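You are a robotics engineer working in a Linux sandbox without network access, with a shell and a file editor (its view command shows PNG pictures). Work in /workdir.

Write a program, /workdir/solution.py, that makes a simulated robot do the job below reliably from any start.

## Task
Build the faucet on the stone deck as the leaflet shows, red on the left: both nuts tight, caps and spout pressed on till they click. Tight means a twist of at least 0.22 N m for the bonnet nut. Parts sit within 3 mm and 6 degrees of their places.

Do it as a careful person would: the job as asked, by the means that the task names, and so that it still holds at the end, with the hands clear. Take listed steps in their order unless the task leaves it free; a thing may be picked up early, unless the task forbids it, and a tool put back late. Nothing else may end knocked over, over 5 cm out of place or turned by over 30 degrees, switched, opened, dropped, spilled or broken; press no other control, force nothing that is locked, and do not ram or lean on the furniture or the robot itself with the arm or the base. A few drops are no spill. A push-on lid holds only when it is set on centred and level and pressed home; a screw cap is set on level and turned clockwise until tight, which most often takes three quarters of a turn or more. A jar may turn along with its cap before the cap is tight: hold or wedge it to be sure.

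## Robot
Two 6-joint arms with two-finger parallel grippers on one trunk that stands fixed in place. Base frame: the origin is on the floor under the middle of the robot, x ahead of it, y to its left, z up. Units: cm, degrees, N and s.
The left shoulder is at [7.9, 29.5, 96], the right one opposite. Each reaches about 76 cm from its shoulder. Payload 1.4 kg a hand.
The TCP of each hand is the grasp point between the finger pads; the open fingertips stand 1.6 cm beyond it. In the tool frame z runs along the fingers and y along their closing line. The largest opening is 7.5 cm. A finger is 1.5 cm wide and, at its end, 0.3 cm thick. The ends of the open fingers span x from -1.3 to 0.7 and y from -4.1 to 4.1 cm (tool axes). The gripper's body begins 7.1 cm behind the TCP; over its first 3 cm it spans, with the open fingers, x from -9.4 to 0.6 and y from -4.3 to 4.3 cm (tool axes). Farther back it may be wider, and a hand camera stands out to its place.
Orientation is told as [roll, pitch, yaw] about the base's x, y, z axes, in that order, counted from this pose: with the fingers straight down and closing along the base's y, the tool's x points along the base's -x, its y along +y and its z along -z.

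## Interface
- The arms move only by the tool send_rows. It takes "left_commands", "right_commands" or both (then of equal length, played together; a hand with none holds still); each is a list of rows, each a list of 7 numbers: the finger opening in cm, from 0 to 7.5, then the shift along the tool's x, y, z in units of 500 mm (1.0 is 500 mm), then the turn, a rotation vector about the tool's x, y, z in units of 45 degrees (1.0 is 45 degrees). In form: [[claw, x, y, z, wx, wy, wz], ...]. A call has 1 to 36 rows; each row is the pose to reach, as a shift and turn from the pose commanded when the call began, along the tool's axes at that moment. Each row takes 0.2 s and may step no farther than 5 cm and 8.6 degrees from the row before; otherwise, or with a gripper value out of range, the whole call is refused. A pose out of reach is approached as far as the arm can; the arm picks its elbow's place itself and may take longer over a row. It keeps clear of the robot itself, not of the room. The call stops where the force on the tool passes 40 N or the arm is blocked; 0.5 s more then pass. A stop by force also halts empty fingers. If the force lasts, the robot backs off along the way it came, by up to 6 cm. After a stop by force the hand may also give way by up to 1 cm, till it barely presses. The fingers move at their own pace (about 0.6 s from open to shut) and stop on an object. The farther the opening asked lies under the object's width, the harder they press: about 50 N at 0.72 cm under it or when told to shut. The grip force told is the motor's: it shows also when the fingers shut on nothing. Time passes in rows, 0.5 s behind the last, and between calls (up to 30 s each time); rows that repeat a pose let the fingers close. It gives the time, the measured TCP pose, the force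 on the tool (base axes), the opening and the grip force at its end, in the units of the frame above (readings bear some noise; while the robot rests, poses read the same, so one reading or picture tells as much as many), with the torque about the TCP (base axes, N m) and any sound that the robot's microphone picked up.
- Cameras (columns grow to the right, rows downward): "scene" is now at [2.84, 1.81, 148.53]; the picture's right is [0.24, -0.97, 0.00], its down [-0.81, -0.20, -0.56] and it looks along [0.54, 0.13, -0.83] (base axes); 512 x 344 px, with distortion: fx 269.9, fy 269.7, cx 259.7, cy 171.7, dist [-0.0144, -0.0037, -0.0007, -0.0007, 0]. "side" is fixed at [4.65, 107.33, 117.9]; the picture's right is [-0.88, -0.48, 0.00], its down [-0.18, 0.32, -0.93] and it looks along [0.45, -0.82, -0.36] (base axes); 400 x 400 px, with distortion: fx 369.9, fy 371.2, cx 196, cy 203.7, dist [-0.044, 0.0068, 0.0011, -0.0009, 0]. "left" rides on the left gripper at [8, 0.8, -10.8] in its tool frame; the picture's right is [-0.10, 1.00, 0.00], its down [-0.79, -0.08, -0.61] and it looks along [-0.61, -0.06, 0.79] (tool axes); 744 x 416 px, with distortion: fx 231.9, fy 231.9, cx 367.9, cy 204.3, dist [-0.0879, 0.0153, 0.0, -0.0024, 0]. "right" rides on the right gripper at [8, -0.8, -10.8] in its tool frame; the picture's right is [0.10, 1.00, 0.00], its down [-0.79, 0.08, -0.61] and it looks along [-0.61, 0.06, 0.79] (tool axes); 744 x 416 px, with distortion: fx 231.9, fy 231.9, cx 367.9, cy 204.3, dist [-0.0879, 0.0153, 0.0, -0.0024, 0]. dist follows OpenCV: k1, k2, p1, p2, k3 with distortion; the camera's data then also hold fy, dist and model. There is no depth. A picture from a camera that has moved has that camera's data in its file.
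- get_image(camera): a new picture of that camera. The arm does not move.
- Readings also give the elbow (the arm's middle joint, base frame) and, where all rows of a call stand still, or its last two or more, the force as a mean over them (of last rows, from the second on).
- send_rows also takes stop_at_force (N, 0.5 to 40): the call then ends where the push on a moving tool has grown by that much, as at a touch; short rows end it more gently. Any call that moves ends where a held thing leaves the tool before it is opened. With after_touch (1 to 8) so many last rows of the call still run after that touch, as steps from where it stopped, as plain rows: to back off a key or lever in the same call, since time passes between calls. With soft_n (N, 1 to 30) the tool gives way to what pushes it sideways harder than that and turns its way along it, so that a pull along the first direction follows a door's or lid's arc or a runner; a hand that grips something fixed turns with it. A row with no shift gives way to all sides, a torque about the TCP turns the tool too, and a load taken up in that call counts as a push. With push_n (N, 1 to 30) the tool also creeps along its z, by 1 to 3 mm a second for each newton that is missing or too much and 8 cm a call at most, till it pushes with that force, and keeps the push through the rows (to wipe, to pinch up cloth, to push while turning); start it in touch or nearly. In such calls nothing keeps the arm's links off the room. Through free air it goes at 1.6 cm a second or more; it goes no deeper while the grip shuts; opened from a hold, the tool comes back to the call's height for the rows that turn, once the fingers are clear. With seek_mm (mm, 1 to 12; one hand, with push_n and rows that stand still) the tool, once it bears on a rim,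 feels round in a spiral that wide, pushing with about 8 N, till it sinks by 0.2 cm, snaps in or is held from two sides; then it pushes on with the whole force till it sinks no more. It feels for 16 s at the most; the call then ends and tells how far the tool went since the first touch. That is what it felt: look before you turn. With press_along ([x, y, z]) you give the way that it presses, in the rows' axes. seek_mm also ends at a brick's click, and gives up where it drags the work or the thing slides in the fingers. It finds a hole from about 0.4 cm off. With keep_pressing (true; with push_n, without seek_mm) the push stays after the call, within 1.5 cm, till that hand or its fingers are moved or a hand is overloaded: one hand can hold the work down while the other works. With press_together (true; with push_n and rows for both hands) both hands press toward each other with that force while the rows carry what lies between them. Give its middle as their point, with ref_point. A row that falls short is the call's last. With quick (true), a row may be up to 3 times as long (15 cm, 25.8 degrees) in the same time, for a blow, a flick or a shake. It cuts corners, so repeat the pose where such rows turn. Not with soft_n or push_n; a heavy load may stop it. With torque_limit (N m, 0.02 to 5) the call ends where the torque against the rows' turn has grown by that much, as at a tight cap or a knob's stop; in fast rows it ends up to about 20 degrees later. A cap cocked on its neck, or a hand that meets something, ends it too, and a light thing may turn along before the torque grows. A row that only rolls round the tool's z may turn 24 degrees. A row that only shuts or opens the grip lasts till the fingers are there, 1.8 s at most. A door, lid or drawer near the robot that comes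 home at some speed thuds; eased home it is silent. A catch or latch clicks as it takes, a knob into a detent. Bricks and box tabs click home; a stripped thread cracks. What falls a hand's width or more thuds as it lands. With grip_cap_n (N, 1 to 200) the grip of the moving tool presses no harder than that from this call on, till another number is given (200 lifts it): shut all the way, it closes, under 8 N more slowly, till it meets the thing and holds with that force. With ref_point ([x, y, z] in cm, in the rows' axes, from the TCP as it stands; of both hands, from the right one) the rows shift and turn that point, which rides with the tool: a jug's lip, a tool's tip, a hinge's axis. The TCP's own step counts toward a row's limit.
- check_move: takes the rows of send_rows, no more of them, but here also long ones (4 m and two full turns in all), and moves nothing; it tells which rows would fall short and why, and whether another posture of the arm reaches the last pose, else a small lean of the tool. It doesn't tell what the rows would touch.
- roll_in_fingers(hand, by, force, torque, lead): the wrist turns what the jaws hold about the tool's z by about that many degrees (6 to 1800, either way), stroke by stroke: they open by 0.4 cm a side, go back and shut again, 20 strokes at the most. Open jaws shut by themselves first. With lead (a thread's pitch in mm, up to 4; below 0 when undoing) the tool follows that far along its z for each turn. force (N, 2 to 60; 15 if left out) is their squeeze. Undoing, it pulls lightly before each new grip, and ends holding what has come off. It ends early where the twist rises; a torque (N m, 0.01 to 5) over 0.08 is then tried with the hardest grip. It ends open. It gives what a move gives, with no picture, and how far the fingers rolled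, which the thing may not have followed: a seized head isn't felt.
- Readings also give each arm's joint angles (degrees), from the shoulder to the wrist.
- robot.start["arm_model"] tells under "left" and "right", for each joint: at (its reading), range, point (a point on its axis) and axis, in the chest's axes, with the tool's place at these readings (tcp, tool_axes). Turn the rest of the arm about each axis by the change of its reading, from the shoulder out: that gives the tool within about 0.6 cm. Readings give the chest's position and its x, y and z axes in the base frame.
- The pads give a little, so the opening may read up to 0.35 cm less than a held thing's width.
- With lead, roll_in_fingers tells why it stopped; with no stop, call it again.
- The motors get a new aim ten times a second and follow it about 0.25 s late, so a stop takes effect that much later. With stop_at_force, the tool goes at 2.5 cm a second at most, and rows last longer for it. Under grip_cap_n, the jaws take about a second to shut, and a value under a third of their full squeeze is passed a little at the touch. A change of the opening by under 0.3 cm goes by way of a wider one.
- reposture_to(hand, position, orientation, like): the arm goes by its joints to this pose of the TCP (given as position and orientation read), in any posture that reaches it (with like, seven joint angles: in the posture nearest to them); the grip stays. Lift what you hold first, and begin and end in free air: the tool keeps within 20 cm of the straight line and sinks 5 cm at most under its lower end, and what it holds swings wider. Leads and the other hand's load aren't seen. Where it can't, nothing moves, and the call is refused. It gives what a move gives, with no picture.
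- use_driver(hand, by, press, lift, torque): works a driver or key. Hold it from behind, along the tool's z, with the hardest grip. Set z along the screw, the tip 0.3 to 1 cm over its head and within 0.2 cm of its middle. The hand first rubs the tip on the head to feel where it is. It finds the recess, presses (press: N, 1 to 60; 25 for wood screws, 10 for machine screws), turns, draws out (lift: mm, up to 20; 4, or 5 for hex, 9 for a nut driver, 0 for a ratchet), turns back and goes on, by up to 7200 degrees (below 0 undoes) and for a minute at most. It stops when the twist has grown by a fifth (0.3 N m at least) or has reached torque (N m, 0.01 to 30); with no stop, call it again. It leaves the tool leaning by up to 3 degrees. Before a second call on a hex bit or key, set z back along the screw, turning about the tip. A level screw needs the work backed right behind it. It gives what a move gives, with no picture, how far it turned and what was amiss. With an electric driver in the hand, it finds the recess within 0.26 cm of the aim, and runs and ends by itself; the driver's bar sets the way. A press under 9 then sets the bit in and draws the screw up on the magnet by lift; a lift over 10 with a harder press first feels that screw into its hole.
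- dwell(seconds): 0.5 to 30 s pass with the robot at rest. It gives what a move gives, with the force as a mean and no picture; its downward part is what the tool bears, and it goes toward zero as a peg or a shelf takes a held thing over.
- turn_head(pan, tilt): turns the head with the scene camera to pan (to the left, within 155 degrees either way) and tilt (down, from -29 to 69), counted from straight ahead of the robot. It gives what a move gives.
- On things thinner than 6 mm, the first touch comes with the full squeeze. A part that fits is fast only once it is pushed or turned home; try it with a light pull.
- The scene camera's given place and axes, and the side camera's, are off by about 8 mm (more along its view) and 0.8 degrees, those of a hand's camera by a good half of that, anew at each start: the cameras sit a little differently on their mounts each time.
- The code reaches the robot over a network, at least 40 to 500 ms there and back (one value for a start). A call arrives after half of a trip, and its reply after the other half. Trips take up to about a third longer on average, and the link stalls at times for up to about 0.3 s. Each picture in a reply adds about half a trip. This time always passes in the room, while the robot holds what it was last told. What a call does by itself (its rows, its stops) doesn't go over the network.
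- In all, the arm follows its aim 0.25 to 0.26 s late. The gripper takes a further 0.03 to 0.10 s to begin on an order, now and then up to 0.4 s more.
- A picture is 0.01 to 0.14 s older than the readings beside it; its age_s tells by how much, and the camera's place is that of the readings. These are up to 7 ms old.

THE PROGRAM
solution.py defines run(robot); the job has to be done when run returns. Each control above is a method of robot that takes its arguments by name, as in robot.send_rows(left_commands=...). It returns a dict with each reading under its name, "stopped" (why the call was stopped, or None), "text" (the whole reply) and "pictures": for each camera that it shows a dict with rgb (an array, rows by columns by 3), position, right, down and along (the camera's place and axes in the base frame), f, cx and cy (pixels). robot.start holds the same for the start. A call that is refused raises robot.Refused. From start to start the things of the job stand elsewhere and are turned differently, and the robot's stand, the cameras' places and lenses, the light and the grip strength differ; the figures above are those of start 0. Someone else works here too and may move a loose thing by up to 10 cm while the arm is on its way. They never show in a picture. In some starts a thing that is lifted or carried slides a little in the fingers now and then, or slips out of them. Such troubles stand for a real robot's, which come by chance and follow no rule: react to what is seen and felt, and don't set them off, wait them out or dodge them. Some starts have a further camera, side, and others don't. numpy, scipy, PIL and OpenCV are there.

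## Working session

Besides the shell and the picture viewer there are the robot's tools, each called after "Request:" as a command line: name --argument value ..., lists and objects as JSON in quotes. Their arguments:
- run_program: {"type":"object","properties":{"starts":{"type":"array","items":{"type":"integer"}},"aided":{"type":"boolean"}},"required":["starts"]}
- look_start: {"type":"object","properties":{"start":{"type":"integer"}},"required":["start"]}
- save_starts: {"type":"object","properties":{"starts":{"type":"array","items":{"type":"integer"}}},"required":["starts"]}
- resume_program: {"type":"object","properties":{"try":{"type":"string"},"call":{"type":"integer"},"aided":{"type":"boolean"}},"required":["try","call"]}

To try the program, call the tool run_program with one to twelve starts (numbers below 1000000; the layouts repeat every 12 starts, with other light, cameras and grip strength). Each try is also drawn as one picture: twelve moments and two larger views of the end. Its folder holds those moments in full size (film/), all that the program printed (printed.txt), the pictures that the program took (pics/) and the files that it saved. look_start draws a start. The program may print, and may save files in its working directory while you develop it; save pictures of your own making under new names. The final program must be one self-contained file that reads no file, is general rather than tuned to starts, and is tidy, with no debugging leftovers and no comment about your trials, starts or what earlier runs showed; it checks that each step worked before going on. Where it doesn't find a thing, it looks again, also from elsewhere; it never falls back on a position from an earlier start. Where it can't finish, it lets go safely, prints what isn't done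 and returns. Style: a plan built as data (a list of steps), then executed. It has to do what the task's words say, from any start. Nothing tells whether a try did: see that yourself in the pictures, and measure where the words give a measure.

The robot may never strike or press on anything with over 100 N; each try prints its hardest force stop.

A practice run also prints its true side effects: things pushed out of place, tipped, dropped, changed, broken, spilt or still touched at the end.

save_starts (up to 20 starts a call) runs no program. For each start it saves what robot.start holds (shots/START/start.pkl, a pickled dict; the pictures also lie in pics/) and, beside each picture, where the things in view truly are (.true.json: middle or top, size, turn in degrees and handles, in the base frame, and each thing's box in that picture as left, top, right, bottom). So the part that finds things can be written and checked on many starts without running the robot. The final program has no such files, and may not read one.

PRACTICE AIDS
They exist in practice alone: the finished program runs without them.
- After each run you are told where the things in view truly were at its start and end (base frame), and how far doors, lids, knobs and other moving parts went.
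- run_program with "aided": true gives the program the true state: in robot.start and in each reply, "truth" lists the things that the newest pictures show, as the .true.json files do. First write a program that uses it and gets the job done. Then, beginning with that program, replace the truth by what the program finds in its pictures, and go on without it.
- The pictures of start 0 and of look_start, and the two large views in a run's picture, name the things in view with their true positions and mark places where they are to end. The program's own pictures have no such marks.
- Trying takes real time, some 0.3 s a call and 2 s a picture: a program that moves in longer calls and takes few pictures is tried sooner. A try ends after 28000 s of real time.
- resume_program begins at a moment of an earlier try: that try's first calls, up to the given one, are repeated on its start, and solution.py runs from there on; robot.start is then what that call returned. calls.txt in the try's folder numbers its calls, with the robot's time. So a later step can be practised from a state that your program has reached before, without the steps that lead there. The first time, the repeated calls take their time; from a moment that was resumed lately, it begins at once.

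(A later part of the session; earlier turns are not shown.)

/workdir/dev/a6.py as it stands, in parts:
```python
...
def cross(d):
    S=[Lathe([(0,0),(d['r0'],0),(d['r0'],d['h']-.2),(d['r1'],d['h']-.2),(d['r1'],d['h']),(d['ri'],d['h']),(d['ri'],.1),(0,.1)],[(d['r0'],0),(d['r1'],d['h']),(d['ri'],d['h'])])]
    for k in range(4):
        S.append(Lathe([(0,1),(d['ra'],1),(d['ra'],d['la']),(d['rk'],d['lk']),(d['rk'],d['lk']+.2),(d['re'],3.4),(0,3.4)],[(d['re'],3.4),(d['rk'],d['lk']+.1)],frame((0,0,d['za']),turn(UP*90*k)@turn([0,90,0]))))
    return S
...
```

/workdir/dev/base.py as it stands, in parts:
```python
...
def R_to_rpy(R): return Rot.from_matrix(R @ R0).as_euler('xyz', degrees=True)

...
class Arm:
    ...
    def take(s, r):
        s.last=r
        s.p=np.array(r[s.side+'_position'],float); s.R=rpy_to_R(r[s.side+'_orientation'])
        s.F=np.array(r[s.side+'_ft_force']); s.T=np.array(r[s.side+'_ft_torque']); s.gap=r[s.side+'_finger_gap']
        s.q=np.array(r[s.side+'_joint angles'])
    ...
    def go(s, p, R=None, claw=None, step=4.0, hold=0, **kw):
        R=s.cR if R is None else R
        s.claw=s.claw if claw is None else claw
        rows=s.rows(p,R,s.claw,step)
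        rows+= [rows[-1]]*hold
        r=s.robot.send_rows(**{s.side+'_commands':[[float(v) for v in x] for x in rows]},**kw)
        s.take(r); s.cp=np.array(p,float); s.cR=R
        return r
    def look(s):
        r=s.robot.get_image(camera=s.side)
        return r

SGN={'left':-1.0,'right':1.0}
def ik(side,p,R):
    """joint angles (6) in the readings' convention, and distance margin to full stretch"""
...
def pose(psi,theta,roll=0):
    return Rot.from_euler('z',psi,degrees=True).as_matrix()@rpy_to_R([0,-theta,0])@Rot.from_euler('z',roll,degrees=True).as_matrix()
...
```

View /workdir/v/a.png

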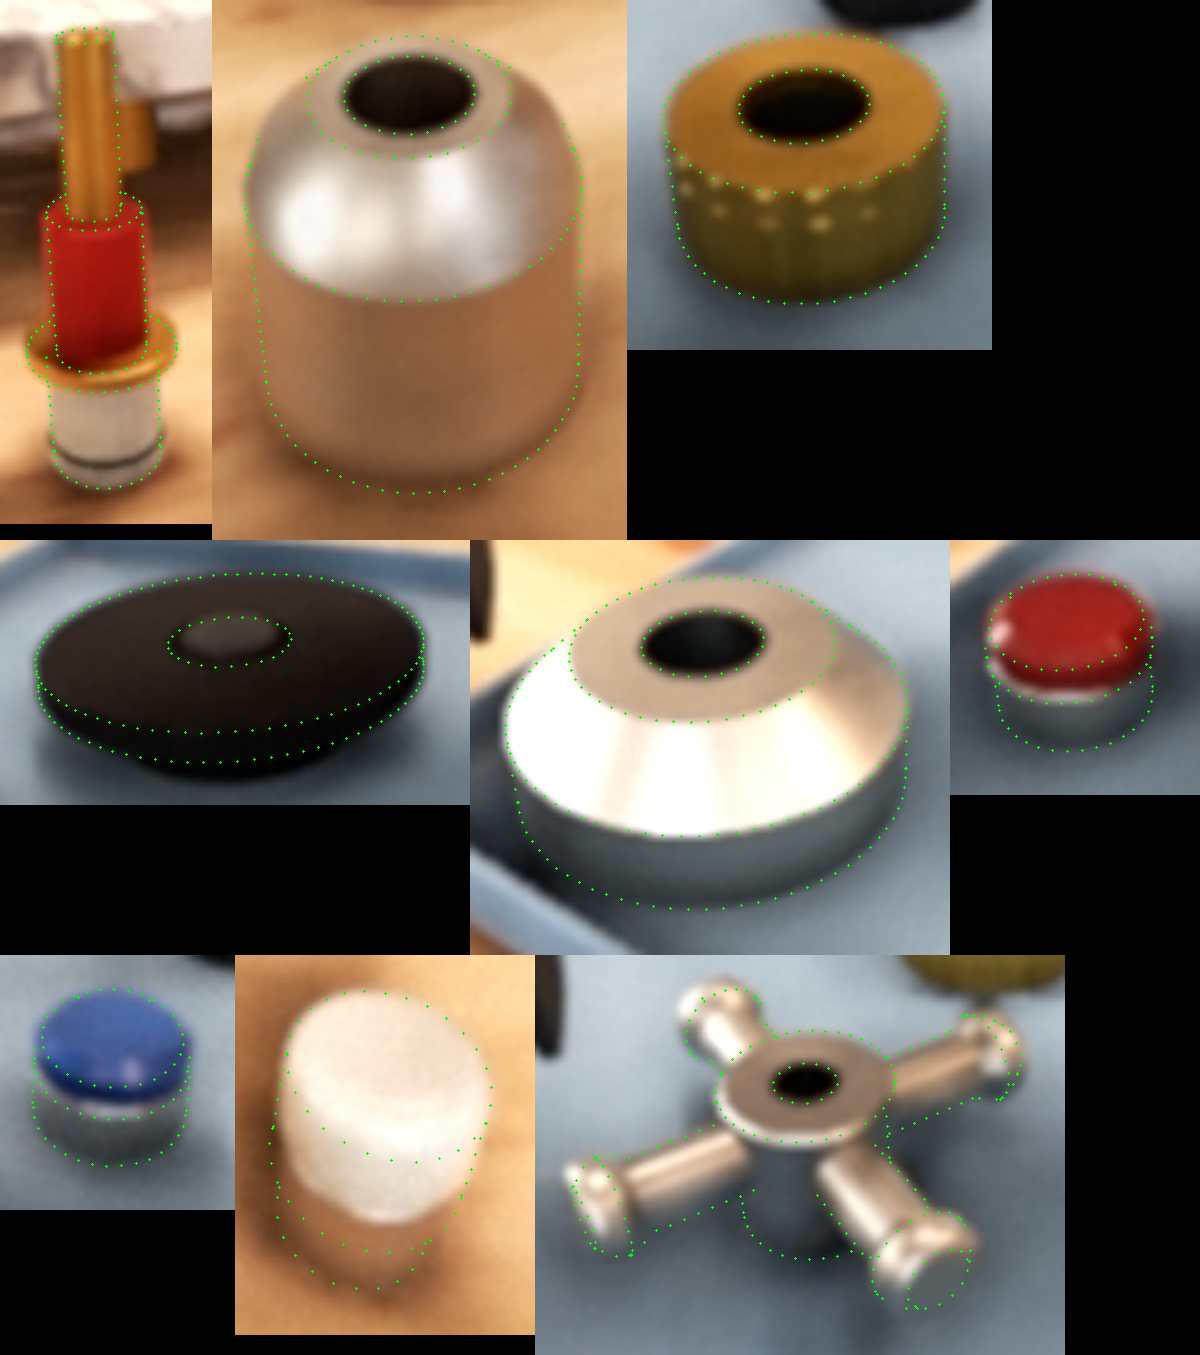

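```bash
cd /workdir; cat dev/base.py > solution.py; cat >> solution.py <<'EOF'

def run(robot):
    np.set_printoptions(precision=2,suppress=True,linewidth=200)
    A={s:Arm(robot,s) for s in ('left','right')}; log=[]; press=[]
    dk=robot.start['truth'][0]; c=np.array(dk['centre']); yaw=np.radians(dk['yaw']+90)
    ex=np.array([np.cos(yaw),np.sin(yaw),0]); ey=np.array([-np.sin(yaw),np.cos(yaw),0])
    def at(x,y,z): p=c+x*ex+y*ey; p[2]=z; return p
    def snap(side,name):
        a=A[side]; g=a.look(); log.append((name,side,a.p,a.R,a.q,g['pictures'][side],g['truth'],a.gap,a.cp,a.cR,a.F))
    def az(side,p): return np.degrees(np.arctan2(p[1]+30*SGN[side],p[0]-6))
    for side,ys in (('right',(-10,)),('left',(10,-3))):
        a=A[side]; home=(a.cp.copy(),a.cR.copy())
        for y in ys:
            for th in (15,35,52):
                for d in (-30,0,30):
                    p=at(-1,y,91 if th>20 else 92); R=pose(az(side,p)+d,th)
                    while ik(side,p,R)[1]<1.0: p[:2]-=0.5*np.array([np.cos(np.radians(az(side,p))),np.sin(np.radians(az(side,p)))])
                    if side=='right' and p[1]<-12 : continue
                    a.go(p,R,hold=2); snap(side,'pose')
        if side=='right': a.go(*home)
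    a=A['left']; p=at(-1,10,87); R=pose(az('left',p),35); a.go(p+[0,0,3],R)
    for d in [(2,0,0),(-2,0,0),(0,2,0),(0,-2,0),(0,0,2),(0,0,-2)]:
        a.go(p+d); a.go(p,hold=2); snap('left','back')
    for g in (5,2.5,1,0): a.go(p,claw=g,hold=4); snap('left','gap')
    p=at(-4,5,85); a.go(p+[0,0,3]); a.go(p,hold=2); snap('left','press')
    for k in range(1,13):
        r=a.go(p-[0,0,0.5*k],hold=1); qc=ik('left',a.cp,a.cR)[0]; qm=ik('left',a.p,a.R)[0]
        print(a.cp,a.p,'dq',qm-qc,'F',a.F,a.T,r['stopped']); press.append((a.cp,a.cR,a.p,a.R,a.F,a.T))
        if k%3==0: snap('left','press')
        if r['stopped']: print(r['text']); break
    a.go(a.cp+[0,0,4]); a.cp=a.p.copy(); print(a.p)
    r=a.go(a.cp-[0,0,3],stop_at_force=4,step=0.5); print(r['text'].split('right_pos')[0],r['stopped'])
    down=[float(v) for v in a.R.T@[0,0,-1]]
    for n in (5,15,25):
        r=robot.send_rows(left_commands=[[0,0,0,0,0,0,0]]*12,push_n=n,press_along=down); a.take(r)
        print(n,a.p,R_to_rpy(a.R),a.F,r['stopped'],r['time'],[l for l in r['text'].split('\n') if not l.startswith(('left_','right_','chest','head','time'))])
    a.go(a.cp+[0,0,6])
    pickle.dump((log,press),open('log.pkl','wb'))
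EOF
```

```text
(no output)
```

Request:
run_program --starts '[10,6]' --aided true

```text
start 10: the program ran to its end; ended at 122 s after 105 calls; force stops 1, the hardest at 40 N; side effects: none; picture: runs/007_start10/film.png
truly, at the start (base frame, cm): faucet deck middle [52.5, 17.6, 80.2], turned -85.0 degrees; red cartridge middle [50.1, 63.2, 77.9], turned 125.0 degrees; tall handle base middle [36.9, 28.0, 76.3], turned 0.0 degrees; cross handle middle [63.6, 45.7, 75.3], turned 30.0 degrees; blue cartridge middle [29.3, -33.2, 77.9], turned -51.0 degrees; tall handle base middle [35.8, 18.8, 76.3], turned 9.0 degrees; cross handle middle [33.1, 5.7, 75.1], turned -53.0 degrees; spout gasket middle [55.0, 53.5, 75.5], turned -90.0 degrees; low spout base middle [39.1, 53.9, 75.4], turned 12.0 degrees; lift rod middle [40.5, -22.5, 79.1], turned -90.0 degrees; bonnet nut middle [45.6, 39.4, 75.3], turned -75.0 degrees; red index cap middle [32.3, 63.7, 74.8], turned -54.0 degrees; bonnet nut middle [47.4, -13.1, 75.3], turned -7.0 degrees; blue index cap middle [42.0, -18.9, 75.1], turned 76.0 degrees; gooseneck spout middle [52.3, -22.0, 81.4], turned -90.0 degrees; white rod cap middle [44.1, -32.5, 75.1], turned 162.0 degrees
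truly, at the end (base frame, cm): faucet deck middle [52.5, 17.6, 80.2], turned -85.0 degrees; red cartridge middle [50.1, 63.2, 77.9], turned 125.0 degrees; tall handle base middle [36.9, 28.0, 76.3], turned 0.0 degrees; cross handle middle [63.6, 45.7, 75.3], turned 30.0 degrees; blue cartridge middle [29.3, -33.2, 77.9], turned -51.0 degrees; tall handle base middle [35.8, 18.8, 76.3], turned 9.0 degrees; cross handle middle [33.1, 5.7, 75.1], turned -53.0 degrees; spout gasket middle [55.0, 53.5, 75.5], turned -90.0 degrees; low spout base middle [39.1, 53.9, 75.4], turned 12.0 degrees; lift rod middle [40.5, -22.5, 79.1], turned -90.0 degrees; bonnet nut middle [45.6, 39.4, 75.3], turned -75.0 degrees; red index cap middle [32.3, 63.7, 74.8], turned -54.0 degrees; bonnet nut middle [47.4, -13.1, 75.3], turned -7.0 degrees; blue index cap middle [42.0, -18.9, 75.1], turned 76.0 degrees; gooseneck spout middle [52.3, -22.0, 81.4], turned -90.0 degrees; white rod cap middle [44.1, -32.5, 75.1], turned 162.0 degrees
e
[48.08 22.23 81.  ] [48.1  22.13 81.63] dq [ 0.09 -0.85 -0.51  1.33 -0.23 -0.47] F [-7.6  1.8 18.3] [ 0.    0.08 -0.05] None
[48.08 22.23 80.5 ] [48.35 22.23 81.52] dq [-0.02 -1.32 -0.56  1.17  0.   -0.45] F [-12.9   2.1  29.2] [ 0.02  0.13 -0.03] None
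[48.08 22.23 80.  ] [48.64 22.18 81.27] dq [ 0.05 -1.51 -0.58  0.6   0.24 -0.45] F [-11.2   1.6  25.7] [-0.01 -0.05 -0.04] None
[48.08 22.23 79.5 ] [49.37 22.08 81.66] dq [-0.04 -2.41 -0.51 -0.79  0.17 -0.4 ] F [-6.6  0.8  8.1] [0.   0.01 0.01] stopped in row 2 (left hand): the force on the tool passed its limit at 40 N (the readings are from after the stop); the commanded pose is now the measured one
time: 108.7
left_position: [49.37, 22.08, 81.66]
left_orientation: [-0.2, -38.7, -3.3]
left_ft_force: [-6.6, 0.8, 8.1]
left_ft_torque: [0.0, 0.01, 0.01]
left_finger_gap: 0.0
left_gripper_force: 0.2
left_joint angles: [11.6, 25.9, 0.0, 118.9, -3.3, 95.0, 6.5]
left_elbow: [19.32, 27.31, 119.72]
right_position: [31.02, -12.74, 99.39]
right_orientation: [0.9, -0.2, 1.0]
right_ft_force: [0.0, -0.3, -0.5]
right_ft_torque: [-0.04, -0.01, 0.0]
right_finger_gap: 7.52
right_gripper_force: 0.1
right_joint angles: [30.2, 14.8, 0.0, 84.6, 80.0, 89.3, 29.2]
right_elbow: [13.58, -25.61, 121.5]
left joints allow a turn about the tool's z of: [130.0, -110.0]
chest position: [-0.02, 0.01, 95.99]
chest axes: [[1.0, 0.0, 0.0002], [0.0, 1.0, 0.0], [-0.0002, 0.0, 1.0]]
head pan, tilt: [4.7, 58.7]
stops so far: 1, the hardest at 40 N
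stopped in row 2 (left hand): the force on the tool passed its limit at 40 N (the readings are from after the stop); the commanded pose is now the measured one
[49.17 22.13 85.13]
time: 111.6
left_position: [48.59, 22.24, 81.99]
left_orientation: [0.2, -36.7, -3.5]
left_ft_force: [-1.0, -0.9, 3.0]
left_ft_torque: [0.0, 0.13, 0.02]
left_finger_gap: 0.0
left_gripper_force: 0.0
left_joint angles: [11.6, 24.9, 0.0, 118.4, 0.4, 95.0, 6.5]
left_elbow: [18.81, 27.41, 120.0]
 None
5 [49.1  22.13 81.69] [  0.  -37.9  -3.4] [-4.1  0.9  8.5] None 114.7 ["left joints allow a turn about the tool's z of: [130.0, -110.0]", 'stops so far: 1, the hardest at 40 N']
15 [49.67 22.02 81.58] [ -0.2 -39.4  -3.3] [-8.8  2.2 14. ] None 117.8 ["left joints allow a turn about the tool's z of: [130.0, -110.0]", 'stops so far: 1, the hardest at 40 N']
25 [50.51 21.94 81.36] [ -0.4 -41.7  -3. ] [-12.4   1.1  24.8] None 120.8 ["left joints allow a turn about the tool's z of: [130.0, -110.0]", 'stops so far: 1, the hardest at 40 N']

start 6: the program ran to its end; ended at 116 s after 104 calls; force stops 1, the hardest at 46 N; side effects: none; picture: runs/007_start6/film.png
truly, at the start (base frame, cm): faucet deck middle [53.8, 8.1, 80.2], turned -92.0 degrees; red cartridge middle [32.0, 48.6, 78.3], turned 73.0 degrees; tall handle base middle [33.1, 17.4, 76.3], turned 135.0 degrees; cross handle middle [58.2, 30.8, 75.6], turned -152.0 degrees; blue cartridge middle [58.0, -24.6, 78.3], turned 41.0 degrees; tall handle base middle [34.3, -19.7, 76.7], turned -10.0 degrees; cross handle middle [33.4, 6.3, 75.1], turned -66.0 degrees; spout gasket middle [55.0, 43.5, 75.5], turned -90.0 degrees; low spout base middle [40.3, 45.6, 75.4], turned 10.0 degrees; lift rod middle [40.9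, -32.4, 79.1], turned -91.0 degrees; bonnet nut middle [45.0, 37.0, 75.3], turned 37.0 degrees; red index cap middle [39.1, 55.3, 74.8], turned -152.0 degrees; bonnet nut middle [51.2, -22.3, 75.3], turned -138.0 degrees; blue index cap middle [44.8, -26.2, 75.1], turned 102.0 degrees; gooseneck spout middle [52.8, -32.1, 81.4], turned -91.0 degrees; white rod cap middle [47.8, -41.6, 75.1], turned -178.0 degrees
truly, at the end (base frame, cm): faucet deck middle [53.8, 8.1, 80.2], turned -92.0 degrees; red cartridge middle [32.0, 48.6, 78.3], turned 73.0 degrees; tall handle base middle [33.1, 17.4, 76.3], turned 135.0 degrees; cross handle middle [58.2, 30.8, 75.6], turned -152.0 degrees; blue cartridge middle [58.0, -24.6, 78.3], turned 41.0 degrees; tall handle base middle [34.3, -19.7, 76.7], turned -10.0 degrees; cross handle middle [33.4, 6.3, 75.1], turned -66.0 degrees; spout gasket middle [55.0, 43.5, 75.5], turned -90.0 degrees; low spout base middle [40.3, 45.6, 75.4], turned 10.0 degrees; lift rod middle [40.9, -32.4, 79.1], turned -91.0 degrees; bonnet nut middle [45.0, 37.0, 75.3], turned 37.0 degrees; red index cap middle [39.1, 55.3, 74.8], turned -152.0 degrees; bonnet nut middle [51.2, -22.3, 75.3], turned -138.0 degrees; blue index cap middle [44.8, -26.2, 75.1], turned 102.0 degrees; gooseneck spout middle [52.8, -32.1, 81.4], turned -91.0 degrees; white rod cap middle [47.8, -41.6, 75.1], turned -178.0 degrees
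e
[49.98 13.24 81.5 ] [49.85 13.27 82.27] dq [-0.03 -1.04 -0.51  1.82 -0.27 -0.47] F [-7.5  2.8 19.1] [ 0.03  0.26 -0.05] None
[49.98 13.24 81.  ] [49.81 13.26 82.05] dq [ 0.03 -1.46 -0.58  2.32 -0.2  -0.51] F [-14.4   4.8  27.6] [ 0.04  0.1  -0.05] None
[49.98 13.24 80.5 ] [49.69 13.31 81.68] dq [ 0.08 -1.73 -0.64  2.97 -0.06 -0.53] F [-13.5   4.   33.8] [ 0.05  0.25 -0.06] None
[49.98 13.24 80.  ] [49.97 13.16 82.35] dq [ 0.11 -3.18 -0.91  3.58 -0.07 -0.49] F [-9.   3.5 13.6] [0.03 0.07 0.02] stopped in row 2 (left hand): the force on the tool passed its limit at 46 N (the readings are from after the stop); the commanded pose is now the measured one
time: 102.8
left_position: [49.97, 13.16, 82.35]
left_orientation: [0.2, -35.5, -14.8]
left_ft_force: [-9.0, 3.5, 13.6]
left_ft_torque: [0.03, 0.07, 0.02]
left_finger_gap: 0.0
left_gripper_force: 0.1
left_joint angles: [22.0, 31.6, 0.0, 105.9, 7.3, 94.4, 5.9]
left_elbow: [20.69, 24.13, 118.49]
right_position: [32.87, -21.94, 99.6]
right_orientation: [1.0, -0.5, 1.0]
right_ft_force: [0.5, 0.6, 0.3]
right_ft_torque: [-0.01, -0.02, 0.03]
right_finger_gap: 7.49
right_gripper_force: 0.0
right_joint angles: [14.2, 10.6, 0.0, 89.2, 79.5, 89.2, 13.2]
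right_elbow: [12.71, -28.3, 121.9]
left joints allow a turn about the tool's z of: [120.0, -110.0]
chest position: [-0.02, -0.0, 96.0]
chest axes: [[1.0, 0.0, 0.0004], [0.0, 1.0, 0.0], [-0.0004, 0.0, 1.0]]
head pan, tilt: [7.8, 58.5]
stops so far: 1, the hardest at 46 N
stopped in row 2 (left hand): the force on the tool passed its limit at 46 N (the readings are from after the stop); the commanded pose is now the measured one
[50.21 13.01 85.58]
time: 105.7
left_position: [49.58, 13.31, 82.71]
left_orientation: [0.4, -34.0, -14.9]
left_ft_force: [-0.1, 0.5, 2.6]
left_ft_torque: [-0.01, 0.1, -0.01]
left_finger_gap: 0.0
left_gripper_force: 0.1
left_joint angles: [22.0, 31.1, 0.0, 105.0, 10.1, 94.4, 5.9]
left_elbow: [20.49, 24.2, 118.61]
 None
5 [49.61 13.34 82.39] [  0.4 -34.2 -14.9] [-4.   0.4 11.1] None 108.9 ["left joints allow a turn about the tool's z of: [120.0, -110.0]", 'stops so far: 1, the hardest at 46 N']
15 [49.59 13.33 82.29] [  0.5 -34.2 -14.9] [-6.3  2.1 18.1] None 112.0 ["left joints allow a turn about the tool's z of: [120.0, -110.0]", 'stops so far: 1, the hardest at 46 N']
25 [49.57 13.36 82.17] [  0.5 -34.3 -14.9] [-10.9   3.4  27.4] None 115.0 ["left joints allow a turn about the tool's z of: [120.0, -110.0]", 'stops so far: 1, the hardest at 46 N']
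```

```bash
cd /workdir; ls runs; ls -la --time-style=full-iso runs/007*/ runs/008*/ | grep -v total
```

```text
002_start1
003_start5
004_start1
005_start1
006_start1
007_start10
007_start6
runs/007_start10/:
drwxr-xr-x 4 agent agent     4096 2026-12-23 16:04:30.668948236 +0000 .
drwxr-xr-x 9 agent agent     4096 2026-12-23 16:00:51.936958059 +0000 ..
-rw-r--r-- 1 agent agent     2107 1970-01-01 00:00:00.000000000 +0000 calls.txt
drwxr-xr-x 2 agent agent     4096 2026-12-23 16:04:30.656948237 +0000 film
-rw-r--r-- 1 agent agent  1762950 1970-01-01 00:00:00.000000000 +0000 film.png
-rw-r--r-- 1 agent agent 38205030 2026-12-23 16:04:09.476949188 +0000 log.pkl
drwxr-xr-x 2 agent agent     4096 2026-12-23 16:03:47.984270910 +0000 pics
-rw-r--r-- 1 agent agent     3364 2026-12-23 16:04:07.388949282 +0000 printed.txt
-rw-r--r-- 1 agent agent     6508 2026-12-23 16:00:51.950487101 +0000 solution.py

runs/007_start6/:
drwxr-xr-x 4 agent agent     4096 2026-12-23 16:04:27.308948387 +0000 .
drwxr-xr-x 9 agent agent     4096 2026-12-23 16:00:51.936958059 +0000 ..
-rw-r--r-- 1 agent agent     2078 1970-01-01 00:00:00.000000000 +0000 calls.txt
drwxr-xr-x 2 agent agent     4096 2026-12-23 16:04:27.292948388 +0000 film
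-rw-r--r-- 1 agent agent  1796600 1970-01-01 00:00:00.000000000 +0000 film.png
-rw-r--r-- 1 agent agent 38204702 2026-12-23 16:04:06.260949333 +0000 log.pkl
drwxr-xr-x 2 agent agent     4096 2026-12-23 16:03:46.568663279 +0000 pics
-rw-r--r-- 1 agent agent     3242 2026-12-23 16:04:04.232949424 +0000 printed.txt
-rw-r--r-- 1 agent agent     6508 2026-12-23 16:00:50.542353625 +0000 solution.pyls: cannot access 'runs/008*/': No such file or directory
```

```bash
cd /workdir; head -12 runs/007_start10/printed.txt | cut -c1-170; head -12 runs/007_start6/printed.txt | cut -c1-170
```

```text
[48.08 22.23 84.5 ] [47.91 22.22 84.81] dq [-0.1  -0.51 -0.28  1.13 -0.58 -0.6 ] F [0.3 0.2 3.1] [ 0.01  0.1  -0.1 ] None
[48.08 22.23 84.  ] [47.86 22.21 84.23] dq [-0.08 -0.46 -0.19  1.08 -0.58 -0.57] F [ 0.1 -0.3  3.5] [ 0.01  0.09 -0.09] None
[48.08 22.23 83.5 ] [47.84 22.24 83.54] dq [-0.11 -0.22 -0.06  0.83 -0.55 -0.51] F [-4.2  1.   1.9] [ 0.    0.08 -0.06] None
[48.08 22.23 83.  ] [48.   22.21 83.11] dq [-0.1  -0.07 -0.44  0.95 -0.53 -0.51] F [0.  0.1 2.7] [-0.02  0.06 -0.07] None
[48.08 22.23 82.5 ] [47.94 22.3  82.59] dq [-0.22 -0.24 -0.08  0.66 -0.59 -0.61] F [0.3 0.3 3.1] [ 0.02  0.11 -0.05] None
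[48.08 22.23 82.  ] [47.92 22.22 82.2 ] dq [-0.09 -0.4  -0.15  0.9  -0.51 -0.51] F [-0.3  0.4  3.2] [ 0.02  0.09 -0.08] None
[48.08 22.23 81.5 ] [47.94 22.16 81.78] dq [-0.03 -0.43 -0.4   1.26 -0.55 -0.53] F [-2.7  1.3  4.6] [ 0.03  0.08 -0.07] None
[48.08 22.23 81.  ] [48.1  22.13 81.63] dq [ 0.09 -0.85 -0.51  1.33 -0.23 -0.47] F [-7.6  1.8 18.3] [ 0.    0.08 -0.05] None
[48.08 22.23 80.5 ] [48.35 22.23 81.52] dq [-0.02 -1.32 -0.56  1.17  0.   -0.45] F [-12.9   2.1  29.2] [ 0.02  0.13 -0.03] None
[48.08 22.23 80.  ] [48.64 22.18 81.27] dq [ 0.05 -1.51 -0.58  0.6   0.24 -0.45] F [-11.2   1.6  25.7] [-0.01 -0.05 -0.04] None
[48.08 22.23 79.5 ] [49.37 22.08 81.66] dq [-0.04 -2.41 -0.51 -0.79  0.17 -0.4 ] F [-6.6  0.8  8.1] [0.   0.01 0.01] stopped in row 2 (left hand): the force on the tool p
time: 108.7
[49.98 13.24 84.5 ] [49.87 13.21 84.6 ] dq [-0.02 -0.13 -0.18  0.57 -0.42 -0.55] F [0.6 0.4 3.3] [-0.02  0.08 -0.08] None
[49.98 13.24 84.  ] [49.89 13.19 84.05] dq [-0.   -0.03 -0.21  0.5  -0.41 -0.53] F [-0.4  0.3  3.4] [-0.03  0.07 -0.06] None
[49.98 13.24 83.5 ] [49.83 13.22 83.62] dq [-0.01 -0.24 -0.06  0.56 -0.42 -0.54] F [0.1 0.1 2.7] [ 0.02  0.09 -0.05] None
[49.98 13.24 83.  ] [49.87 13.25 83.09] dq [-0.06 -0.16 -0.11  0.53 -0.39 -0.49] F [-1.3  0.   2.5] [ 0.03  0.1  -0.07] None
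[49.98 13.24 82.5 ] [49.91 13.19 82.65] dq [-0.02 -0.13 -0.33  0.71 -0.42 -0.54] F [-1.  -0.2  2.4] [-0.03  0.11 -0.05] None
[49.98 13.24 82.  ] [49.84 13.23 82.4 ] dq [-0.02 -0.58 -0.27  1.11 -0.36 -0.46] F [-1.5  0.7 10.7] [ 0.02  0.18 -0.07] None
[49.98 13.24 81.5 ] [49.85 13.27 82.27] dq [-0.03 -1.04 -0.51  1.82 -0.27 -0.47] F [-7.5  2.8 19.1] [ 0.03  0.26 -0.05] None
[49.98 13.24 81.  ] [49.81 13.26 82.05] dq [ 0.03 -1.46 -0.58  2.32 -0.2  -0.51] F [-14.4   4.8  27.6] [ 0.04  0.1  -0.05] None
[49.98 13.24 80.5 ] [49.69 13.31 81.68] dq [ 0.08 -1.73 -0.64  2.97 -0.06 -0.53] F [-13.5   4.   33.8] [ 0.05  0.25 -0.06] None
[49.98 13.24 80.  ] [49.97 13.16 82.35] dq [ 0.11 -3.18 -0.91  3.58 -0.07 -0.49] F [-9.   3.5 13.6] [0.03 0.07 0.02] stopped in row 2 (left hand): the force on the tool p
time: 102.8
left_position: [49.97, 13.16, 82.35]
```

```bash
cd /workdir; mkdir -p src; cat > src/10_geometry.py <<'EOF'
import itertools
import math
from dataclasses import dataclass, field, replace
from functools import cached_property

import cv2
import numpy as np
from scipy.spatial import ConvexHull
from scipy.spatial.transform import Rotation

cv2.setNumThreads(1)

# ----------------------------------------------------------------------------------------------
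# Geometry. Lengths are in cm, angles in degrees, poses are 4 x 4 matrices.
# ----------------------------------------------------------------------------------------------

X, Y, Z = np.eye(3)


def norm(v):
    return np.linalg.norm(v, axis=-1)


def unit(v):
    v = np.asarray(v, float)
    return v / np.maximum(norm(v), 1e-9)[..., None]


def wrap(angle, period=360.0):
    return (angle + period / 2) % period - period / 2


def angle_between(a, b):
    return math.degrees(math.acos(np.clip(unit(a) @ unit(b), -1, 1)))


def heading(v):
    return math.degrees(math.atan2(v[1], v[0]))


def turn(vector):
    return Rotation.from_rotvec(np.array(vector, float), degrees=True).as_matrix()


def turn_of(R):
    return Rotation.from_matrix(R).as_rotvec(degrees=True)


def turn_onto(a, b):
    """The smallest rotation that takes direction a to direction b."""
    return turn(unit(np.cross(a, b)) * angle_between(a, b))


def frame(p=(0, 0, 0), R=np.eye(3)):
    T = np.eye(4)
    T[:3, :3], T[:3, 3] = R, p
    return T


def upright(p, yaw=0.0):
    return frame(p, turn(Z * yaw))


def inverse(T):
    return frame(-T[:3, :3].T @ T[:3, 3], T[:3, :3].T)


def apply(T, points):
    return np.asarray(points, float) @ T[:3, :3].T + T[:3, 3]


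def shifted(T, shift):
    return frame(T[:3, 3] + shift, T[:3, :3])


def swung(T, R, pivot):
    return frame(pivot + R @ (T[:3, 3] - pivot), R @ T[:3, :3])


def nudged(T, step, pivot):
    """T turned by step[3:] about the pivot and shifted by step[:3]."""
    return shifted(swung(T, turn(step[3:]), pivot), step[:3])


def step_between(A, B, pivot):
    """The step that nudges A into B."""
    D = B @ inverse(A)
    return np.r_[apply(D, pivot) - pivot, turn_of(D[:3, :3])]


def step_jacobian(arms):
    """How points at these offsets from the pivot move with a step: n x 3 x 6."""
    spin = np.radians(np.cross(np.eye(3), arms[:, None])).transpose(0, 2, 1)
    return np.concatenate([np.broadcast_to(np.eye(3), spin.shape), spin], axis=2)


def spread(shift, tilt, R=np.eye(3)):
    """Covariance of a step from its standard deviations along the axes R."""
    axes = np.kron(np.eye(2), R)
    return axes @ np.diag(np.r_[np.broadcast_to(shift, 3), np.broadcast_to(tilt, 3)] ** 2) @ axes.T
EOF
cat > src/20_shapes.py <<'EOF'


# ----------------------------------------------------------------------------------------------
# Shapes: cones and convex blocks, for finding things in pictures and for keeping clear of them.
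# ----------------------------------------------------------------------------------------------

@dataclass
class Cone:
    """A cut cone from a to b. rims names the circles that show as edges: foot, head."""
    a: np.ndarray
    b: np.ndarray
    ra: float
    rb: float
    paint: str = ""
    rims: str = "fh"
    bore: float = 0.0

    def moved(self, T):
        return replace(self, a=apply(T, self.a), b=apply(T, self.b))

    def facing(self, eye):
        """The axis, the direction across it toward the eye, and the one across both."""
        axis = unit(self.b - self.a)
        to_eye = eye - self.a
        front = unit(to_eye - axis * (to_eye @ axis) + 1e-6 * np.roll(axis, 1))
        return axis, front, np.cross(axis, front)

    def edges(self, eye, gap):
        """Points about gap apart on the rims and the outline, with the edges' directions."""
        axis, front, side = self.facing(eye)
        out = []
        for centre, radius, shown in ((self.a, self.ra, "f" in self.rims), (self.b, self.rb, "h" in self.rims),
                                      (self.b, self.bore, self.bore > 0)):
            if shown:
                phi = np.linspace(0, 2 * np.pi, 2 * max(3, round(np.pi * radius / gap)), endpoint=False)[:, None]
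                out.append(np.c_[centre + radius * (np.cos(phi) * front + np.sin(phi) * side),
                                 np.cos(phi) * side - np.sin(phi) * front])
        length = norm(self.b - self.a)
        slope = (self.rb - self.ra) / length
        c = (self.ra + slope * ((eye - self.a) @ axis)) / max((eye - self.a) @ front, 1e-6)
        n = round(length / gap)
        if abs(c) < 0.98 and n:
            t = (np.arange(n)[:, None] + 0.5) / n * length
            for sign in (-1, 1):
                radial = c * front + sign * math.sqrt(1 - c * c) * side
                along = axis + slope * radial
                out.append(np.c_[self.a + self.ra * radial + t * along, np.tile(unit(along), (n, 1))])
        return np.vstack(out) if out else np.zeros((0, 6))

    def patches(self, eye):
        """Points on the painted surfaces that face the eye, by paint."""
        axis, front, side = self.facing(eye)

        def ring(centre, radius, phi):
            return centre + radius * (np.cos(phi)[:, None] * front + np.sin(phi)[:, None] * side)

        around = np.linspace(0, 2 * np.pi, 6, endpoint=False)
        out = []
        if self.paint:
            for t in (0.3, 0.7):
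                out.append((self.paint, ring(self.a + t * (self.b - self.a), self.ra + t * (self.rb - self.ra),
                                             np.array([-0.6, 0.0, 0.6]))))
            out.append((self.paint, ring(self.b, (self.rb + self.bore) / 2, around)))
        if self.bore and (eye - self.b) @ axis > 0.2 * norm(eye - self.b):
            out.append(("dark", ring(self.b, self.bore * 0.4, around)))
        return out


class Block:
    """The convex hull of some corners. lines are the pairs of corners that show as edges."""

    def __init__(self, corners, lines=()):
        self.corners, self.lines = np.array(corners, float), lines

    @cached_property
    def planes(self):
        return np.unique(ConvexHull(self.corners).equations.round(5), axis=0)

    def moved(self, T):
        block = Block(apply(T, self.corners), self.lines)
        normals = self.planes[:, :3] @ T[:3, :3].T
        block.planes = np.c_[normals, self.planes[:, 3] - normals @ T[:3, 3]]
        return block

    def edges(self, eye, gap):
        out = [np.zeros((0, 6))]
        for i, j in self.lines:
            a, along = self.corners[i], self.corners[j] - self.corners[i]
            n = max(1, round(norm(along) / gap / 3))
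            out.append(np.c_[a + (np.arange(n)[:, None] + 0.5) / n * along, np.tile(unit(along), (n, 1))])
        return np.vstack(out)

    def patches(self, eye):
        return []


class Shape:
    def __init__(self, pieces=()):
        self.pieces = list(pieces)

    def __add__(self, other):
        return Shape(self.pieces + other.pieces)

    def moved(self, T):
        return Shape(piece.moved(T) for piece in self.pieces)

    @cached_property
    def cones(self):
        rows = np.array([[*c.a, *c.b, c.ra, c.rb] for c in self.pieces if isinstance(c, Cone)]).reshape(-1, 8)
        length = norm(rows[:, 3:6] - rows[:, :3])
        return rows[:, :3], unit(rows[:, 3:6] - rows[:, :3]), length, rows[:, 6], (rows[:, 7] - rows[:, 6]) / length

    @cached_property
    def blocks(self):
        return [piece.planes for piece in self.pieces if isinstance(piece, Block)]

    def distance(self, points):
        """Roughly how far each point lies outside the shape."""
        foot, axis, length, radius, slope = self.cones
        h = points @ axis.T - (foot * axis).sum(1)
        r2 = (points ** 2).sum(-1)[..., None] - 2 * points @ foot.T + (foot ** 2).sum(1) - h * h
        across = np.sqrt(np.maximum(r2, 0)) - radius - slope * np.clip(h, 0, length)
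        along = np.maximum(-h, h - length)
        gap = np.where((across > 0) & (along > 0), np.hypot(across, along), np.maximum(across, along))
        gap = gap.min(-1, initial=99.0)
        for planes in self.blocks:
            gap = np.minimum(gap, (points @ planes[:, :3].T + planes[:, 3]).max(-1))
        return gap

    def hides(self, points, eye, skin=0.015):
        """Which of the points the shape hides from the eye."""
        ray = eye - points
        foot, axis, length, radius, slope = self.cones
        start = points[:, None] - foot
        h, dh = (start * axis).sum(-1), ray @ axis.T + 1e-9
        ends = np.sort([(skin - h) / dh, (length - skin - h) / dh], axis=0)
        t0, t1 = np.maximum(ends[0], 0), np.minimum(ends[1], 1)
        r, dr = radius - skin + slope * h, slope * dh
        a = (ray ** 2).sum(-1)[:, None] - dh * dh - dr * dr
        b = (start * ray[:, None]).sum(-1) - h * dh - r * dr
        c = (start ** 2).sum(-1) - h * h - r * r
        t = np.stack([t0, t1, np.clip(-b / np.maximum(a, 1e-9), t0, t1)])
        hidden = (((a * t * t + 2 * b * t + c).min(0) < 0) & (t0 < t1)).any(1)
        for planes in self.blocks:
            rate = ray @ planes[:, :3].T + 1e-9
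            t = -(points @ planes[:, :3].T + planes[:, 3] + skin) / rate
            hidden |= np.where(rate < 0, t, 0).max(1, initial=0) < np.where(rate > 0, t, 1).min(1, initial=1)
        return hidden


def lathe(*rows):
    """A turned part from rows of (from z, to z, radius there, radius here, paint, rims, bore)."""
    return Shape(Cone(Z * z0, Z * z1, *rest) for z0, z1, *rest in rows)


def box(lo, hi, shown=False):
    corners = list(itertools.product(*zip(lo, hi)))
    lines = [(i, i | bit) for i in range(8) for bit in (1, 2, 4) if shown and not i & bit]
    return Shape([Block(corners, lines)])
EOF
cat > src/40_vision.py <<'EOF'


# ----------------------------------------------------------------------------------------------
# Vision: shapes are matched to pictures by their edges and their paints.
# ----------------------------------------------------------------------------------------------

def ramp(value, none, full):
    return np.clip((value - none) / (full - none), 0, 1)


def sample(image, uv, how=cv2.INTER_LINEAR):
    return cv2.remap(image, uv.astype(np.float32), None, how, borderMode=cv2.BORDER_REPLICATE)


class View:
    """A picture with its camera."""
    BINS = 8

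    def __init__(self, picture):
        u, _, vt = np.linalg.svd(np.array([picture["right"], picture["down"], picture["along"]], float).T)
        self.pose = frame(picture["position"], u @ vt)
        self.focal = np.array([picture["f"], picture.get("fy", picture["f"])], float)
        self.centre = np.array([picture["cx"], picture["cy"]], float)
        self.lens = np.array(picture.get("dist", np.zeros(5)), float)
        rgb = np.asarray(picture["rgb"], np.float32)
        self.rgb = rgb * np.float32(235 / max(np.percentile(rgb[::4, ::4, 0], 90), 100))
        self.size = np.array(rgb.shape[1::-1])
        self.maps = {}

    @property
    def eye(self):
        return self.pose[:3, 3]

    def project(self, points):
        local = (points - self.eye) @ self.pose[:3, :3]
        flat = local[..., :2] / np.maximum(local[..., 2], 0.35 * norm(local) + 1e-9)[..., None]
        x, y = flat[..., 0], flat[..., 1]
        k1, k2, p1, p2, k3 = self.lens
        r2 = x * x + y * y
        gain = 1 + r2 * (k1 + r2 * (k2 + r2 * k3))
        bent = np.stack([x * gain + 2 * p1 * x * y + p2 * (r2 + 2 * x * x),
                         y * gain + 2 * p2 * x * y + p1 * (r2 + 2 * y * y)], axis=-1)
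        return bent * self.focal + self.centre

    def jacobian(self, points):
        """Pixels per cm of each point's shift: n x 2 x 3."""
        return (self.project(points[:, None] + 0.01 * np.eye(3)) - self.project(points)[:, None]).transpose(0, 2, 1) * 100

    def ray(self, uv):
        K = np.array([[self.focal[0], 0, self.centre[0]], [0, self.focal[1], self.centre[1]], [0, 0, 1]])
        flat = cv2.undistortPointsIter(np.array(uv, float).reshape(1, 1, 2), K, self.lens, None, None, (3, 40, 1e-6))
        return self.pose[:3, :3] @ unit(np.r_[flat.ravel(), 1])

    def shows(self, points, margin=3):
        uv = self.project(points)
        return ((uv > margin) & (uv < self.size - 1 - margin)).all(-1)

    @cached_property
    def signal(self):
        """Brightness and two colour differences, scaled so that edges of each count alike."""
        level = np.sqrt(np.maximum(self.rgb, 0) + 20) * 22
        return level @ np.float32([[0.33, 1.0, 0.45], [0.34, -1.0, 0.45], [0.33, 0.0, -0.9]])

    @cached_property
    def tensor(self):
        smooth = cv2.GaussianBlur(self.signal, (0, 0), 0.6)
        gx, gy = (cv2.Sobel(smooth, cv2.CV_32F, *order, scale=0.125) for order in ((1, 0), (0, 1)))
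        xx, xy, yy = (cv2.transform(a * b, np.ones((1, 3))) for a, b in ((gx, gx), (gx, gy), (gy, gy)))
        strength = np.sqrt(xx + yy)
        scale = 1 / np.maximum(strength, 1e-3) / (strength + 2.5 + 0.6 * cv2.blur(strength, (9, 9)))
        return (xx - yy) * scale, 2 * xy * scale

    def map(self, name):
        """How well each pixel shows a paint (by name) or an edge across a direction (by number)."""
        if name not in self.maps:
            if isinstance(name, str):
                r, g, b = cv2.split(cv2.GaussianBlur(self.rgb, (0, 0), 0.6) + np.float32(8))
                self.maps[name] = PAINTS[name](r, g, b).astype(np.float32)
            else:
                phi = 2 * math.pi * name / self.BINS
                aligned = np.maximum(self.tensor[0] * math.cos(phi) + self.tensor[1] * math.sin(phi), 0)
                self.maps[name] = aligned * aligned / np.maximum(cv2.magnitude(*self.tensor), 1e-3)
        return self.maps[name]


PAINTS = {
    "dark": lambda r, g, b: ramp(np.maximum(np.maximum(r, g), b), 130, 60),
    "red": lambda r, g, b: ramp(r / g, 1.6, 2.3),
    "blue": lambda r, g, b: ramp(b / np.maximum(r, g), 1.15, 1.5),
    "brass": lambda r, g, b: ramp(b / g, 0.7, 0.5) * ramp(r / g, 1.9, 1.6),
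    "white": lambda r, g, b: ramp(np.minimum(b, r), 130, 190),
}


class Sketch:
    """What a view would show of a shape: edge points and painted points, less those hidden."""

    def __init__(self, view, shape, others=Shape(), gap_px=3.0):
        eye, solid = view.eye, shape + others
        edges, painted = [], {}
        for piece in shape.pieces:
            middle = piece.a if isinstance(piece, Cone) else piece.corners.mean(0)
            edges.append(piece.edges(eye, gap_px * norm(middle - eye) / view.focal[0]))
            for paint, points in piece.patches(eye):
                painted.setdefault(paint, []).append(points)
        edges = np.vstack(edges)
        own = edges[~shape.hides(edges[:, :3], eye)]
        edges = own[view.shows(own[:, :3]) & ~others.hides(own[:, :3], eye)]
        self.share = len(edges) / max(len(own), 1)
        self.points, self.directions = edges[:, :3], edges[:, 3:]
        self.painted = {}
        for paint, points in painted.items():
            points = np.vstack(points)
            points = points[view.shows(points) & ~solid.hides(points, eye)]
            if len(points) >= 3:
                self.painted[paint] = points

    def trace(self, view, move):
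        """The edge points after the move: in space, in the picture, and their normals there."""
        points = apply(move, self.points)
        uv = view.project(points)
        along = unit(view.project(apply(move, self.points + 0.02 * self.directions)) - uv)
        return points, uv, along[:, ::-1] * (1, -1)

    def scores(self, view, move, reach):
        """How well the sketch matches when it is moved and then slid by up to reach pixels."""
        _, uv, normals = self.trace(view, move)
        bins = np.round(np.arctan2(normals[:, 1], normals[:, 0]) / np.pi * view.BINS).astype(int) % view.BINS
        groups = [(int(k), uv[bins == k], 1 / len(uv)) for k in np.unique(bins)]
        for paint, points in self.painted.items():
            weight = 0.35 / len(self.painted)
            groups.append((paint, view.project(apply(move, points)), weight / len(points)))
            if paint != "dark":
                hull = cv2.convexHull(uv.astype(np.float32))[:, 0]
                groups.append((paint, hull + 2.5 * unit(hull - hull.mean(0)), -weight / len(hull)))
        side = 2 * np.asarray(reach, int) + 1
        total = np.zeros(side[::-1], np.float32)
        for name, spots, weight in groups:
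            corners = np.round(spots).astype(int) - reach
            lo, hi = corners.min(0), corners.max(0) + side
            window = view.map(name)[np.ix_(np.arange(lo[1], hi[1]).clip(0, view.size[1] - 1),
                                           np.arange(lo[0], hi[0]).clip(0, view.size[0] - 1))]
            windows = np.lib.stride_tricks.sliding_window_view(window, side[::-1])
            total += weight * windows[corners[:, 1] - lo[1], corners[:, 0] - lo[0]].sum(0)
        return total


@dataclass
class Match:
    pose: np.ndarray
    score: float = 0.0
    spread: np.ndarray = None
    share: float = 0.0


def edge_offsets(view, uv, normals, reach):
    """For each point: how far along its normal the nearest clear edge lies, and how clear it is."""
    steps = np.arange(-reach - 1, reach + 1.01, 0.5)
    line = uv[:, None] + steps[:, None] * normals[:, None]
    along = normals[:, None, ::-1] * (1, -1)
    colours = sum(sample(view.signal, line + k * along, cv2.INTER_CUBIC) for k in (-1, 0, 1)) / 3
    slope, steps = norm(colours[:, 2:] - colours[:, :-2]), steps[1:-1]
    left, here, right = slope[:, :-2], slope[:, 1:-1], slope[:, 2:]
    merit = (here >= left) * (here > right) * np.sqrt(here) * np.exp(-(steps[1:-1] / reach) ** 2)
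    at = np.arange(len(uv)), merit.argmax(1)
    fine = 0.25 * (left[at] - right[at]) / np.minimum(left[at] - 2 * here[at] + right[at], -1e-6)
    return steps[1:-1][at[1]] + fine.clip(-0.3, 0.3), (merit[at] > 0) * ramp(here[at], 2.0, 14.0)


def refine(view, sketch, start, guess, doubt, pivot, reaches):
    """Pull the sketch (drawn at the pose start) onto the picture's edges, held back by the guess."""
    pose, sure = start, np.linalg.inv(doubt)
    for reach in reaches:
        points, uv, normals = sketch.trace(view, pose @ inverse(start))
        offsets, clear = edge_offsets(view, uv, normals, reach)
        J = np.einsum("ni,nij,njk->nk", normals, view.jacobian(points), step_jacobian(points - pivot))
        strayed, step = step_between(guess, pose, pivot), np.zeros(6)
        for _ in range(3):
            weight = clear / (1 + ((offsets - J @ step) / (0.3 * reach)) ** 2) * min(1.0, 60 / len(uv)) / 0.5 ** 2
            H = J.T @ (J * weight[:, None]) + sure
            step = np.linalg.solve(H, J.T @ (weight * offsets) - sure @ strayed)
        pose = nudged(pose, step, pivot)
    return pose, np.linalg.inv(H)


def locate(view, shape, guess, doubt, pivot, others=Shape(), tries=16):
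    """Find a shape near its guessed pose. doubt is the covariance of the guess about the pivot."""
    sketch = Sketch(view, shape.moved(guess), others, 4.0)
    if len(sketch.points) < 10:
        return Match(guess, 0.0, doubt)
    J = (view.jacobian(sketch.points) @ step_jacobian(sketch.points - pivot)).mean(0)
    seen = J @ doubt @ J.T + np.eye(2)
    gain, sure = doubt @ J.T @ np.linalg.inv(seen), np.linalg.inv(doubt)
    reach = np.clip(3 * np.sqrt(np.diag(seen)), 3, 70).astype(int)
    slides = np.stack(np.meshgrid(*(np.arange(-r, r + 1) for r in reach)), axis=-1)
    cost = 0.008 * (slides @ np.linalg.inv(seen) * slides).sum(-1)
    draws = np.random.default_rng(0).standard_normal((tries, 6)) @ np.linalg.cholesky(doubt).T
    draws[0] = 0
    found = []
    for step in draws - draws @ (gain @ J).T:
        scores = cv2.GaussianBlur(sketch.scores(view, nudged(np.eye(4), step, pivot), reach), (0, 0), 0.8) - cost
        found.append((scores.max(), step + gain @ slides.reshape(-1, 2)[scores.argmax()]))
    matches = []
    for _, step in sorted(found, key=lambda item: -item[0])[:3]:
        start = nudged(guess, step, pivot)
        for reaches, gap in (((5, 3.5, 2.5), 4.0), ((2, 1.5, 1.5), 2.5)):
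            sketch = Sketch(view, shape.moved(start), others, gap)
            if len(sketch.points) < 10:
                break
            drawn, (start, cov) = start, refine(view, sketch, start, guess, doubt, pivot, reaches)
        else:
            strayed = step_between(guess, start, pivot)
            score = sketch.scores(view, start @ inverse(drawn), np.zeros(2, int)).item()
            matches.append(Match(start, score - 0.002 * strayed @ sure @ strayed, cov, sketch.share))
    return max(matches, key=lambda match: match.score, default=Match(guess, 0.0, doubt))
EOF
cat > dev/lib.py <<'EOF'
import glob, pickle, json, time, sys, os
os.environ['OPENBLAS_NUM_THREADS']='1'
def _load(upto):
    for f in sorted(glob.glob('/workdir/src/*.py')):
        if int(os.path.basename(f)[:2])<=upto: exec(compile(open(f).read(),f,'exec'),globals())
_load(99)
np.set_printoptions(precision=2,suppress=True,linewidth=200)
def overlay(view,ptsets,zoom=4,pad=10,box=None,flip=True,label=None):
    allp=np.vstack(ptsets) if len(ptsets) else None
    if box is None: box=np.r_[allp.min(0)-pad,allp.max(0)+pad]
    x0,y0,x1,y1=[int(v) for v in box]; w,h=view.size
    x0,y0,x1,y1=max(x0,0),max(y0,0),min(x1,w),min(y1,h)
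    im=cv2.resize(np.clip(view.rgb[y0:y1,x0:x1,::-1],0,255).astype(np.uint8),None,fx=zoom,fy=zoom,interpolation=cv2.INTER_CUBIC)
    for P,col in zip(ptsets,[(0,255,0),(255,0,255),(255,255,0),(0,0,255)]*9):
        for u,v in P: cv2.circle(im,(int(round((u-x0+.5)*zoom-.5)),int(round((v-y0+.5)*zoom-.5))),1 if zoom>=3 else 0,col,-1)
    if flip: im=im[::-1,::-1].copy()
    if label: cv2.putText(im,label,(3,14),0,0.45,(0,0,0),3); cv2.putText(im,label,(3,14),0,0.45,(0,255,255),1)
    return im
def pts(view,shape,T,others=None,gap=3.0): return view.project(Sketch(view,shape.moved(T),others or Shape(),gap).points)
def tile(ims,W=1400):
    rows=[];row=[];w=0
    for im in ims:
        if row and w+im.shape[1]>W: rows.append(row);row=[];w=0
        row.append(im);w+=im.shape[1]
    rows.append(row); out=[]
    W=max(sum(i.shape[1] for i in r) for r in rows)
    for r in rows:
        h=max(i.shape[0] for i in r); x=np.hstack([np.pad(i,((0,h-i.shape[0]),(0,0),(0,0))) for i in r]); out.append(np.pad(x,((0,0),(0,W-x.shape[1]),(0,0))))
    return np.vstack(out)
EOF
cat > dev/a7.py <<'EOF'
import sys; sys.path.insert(0,'dev')
from lib import *
log,_=pickle.load(open('runs/007_start10/log.pkl','rb'))
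ims=[]
for l in log:
    if l[0] in('gap',) or (l[0]=='back' and not ims):
        v=View(l[5]); im=overlay(v,[],2,box=(190,170,550,416),label=f'{l[7]}'); ims.append(im)
cv2.imwrite('v/a.png',tile([ims[0],ims[2],ims[3],ims[4]],1500))
EOF
python3 dev/a7.py
```

```text
(no output)
```

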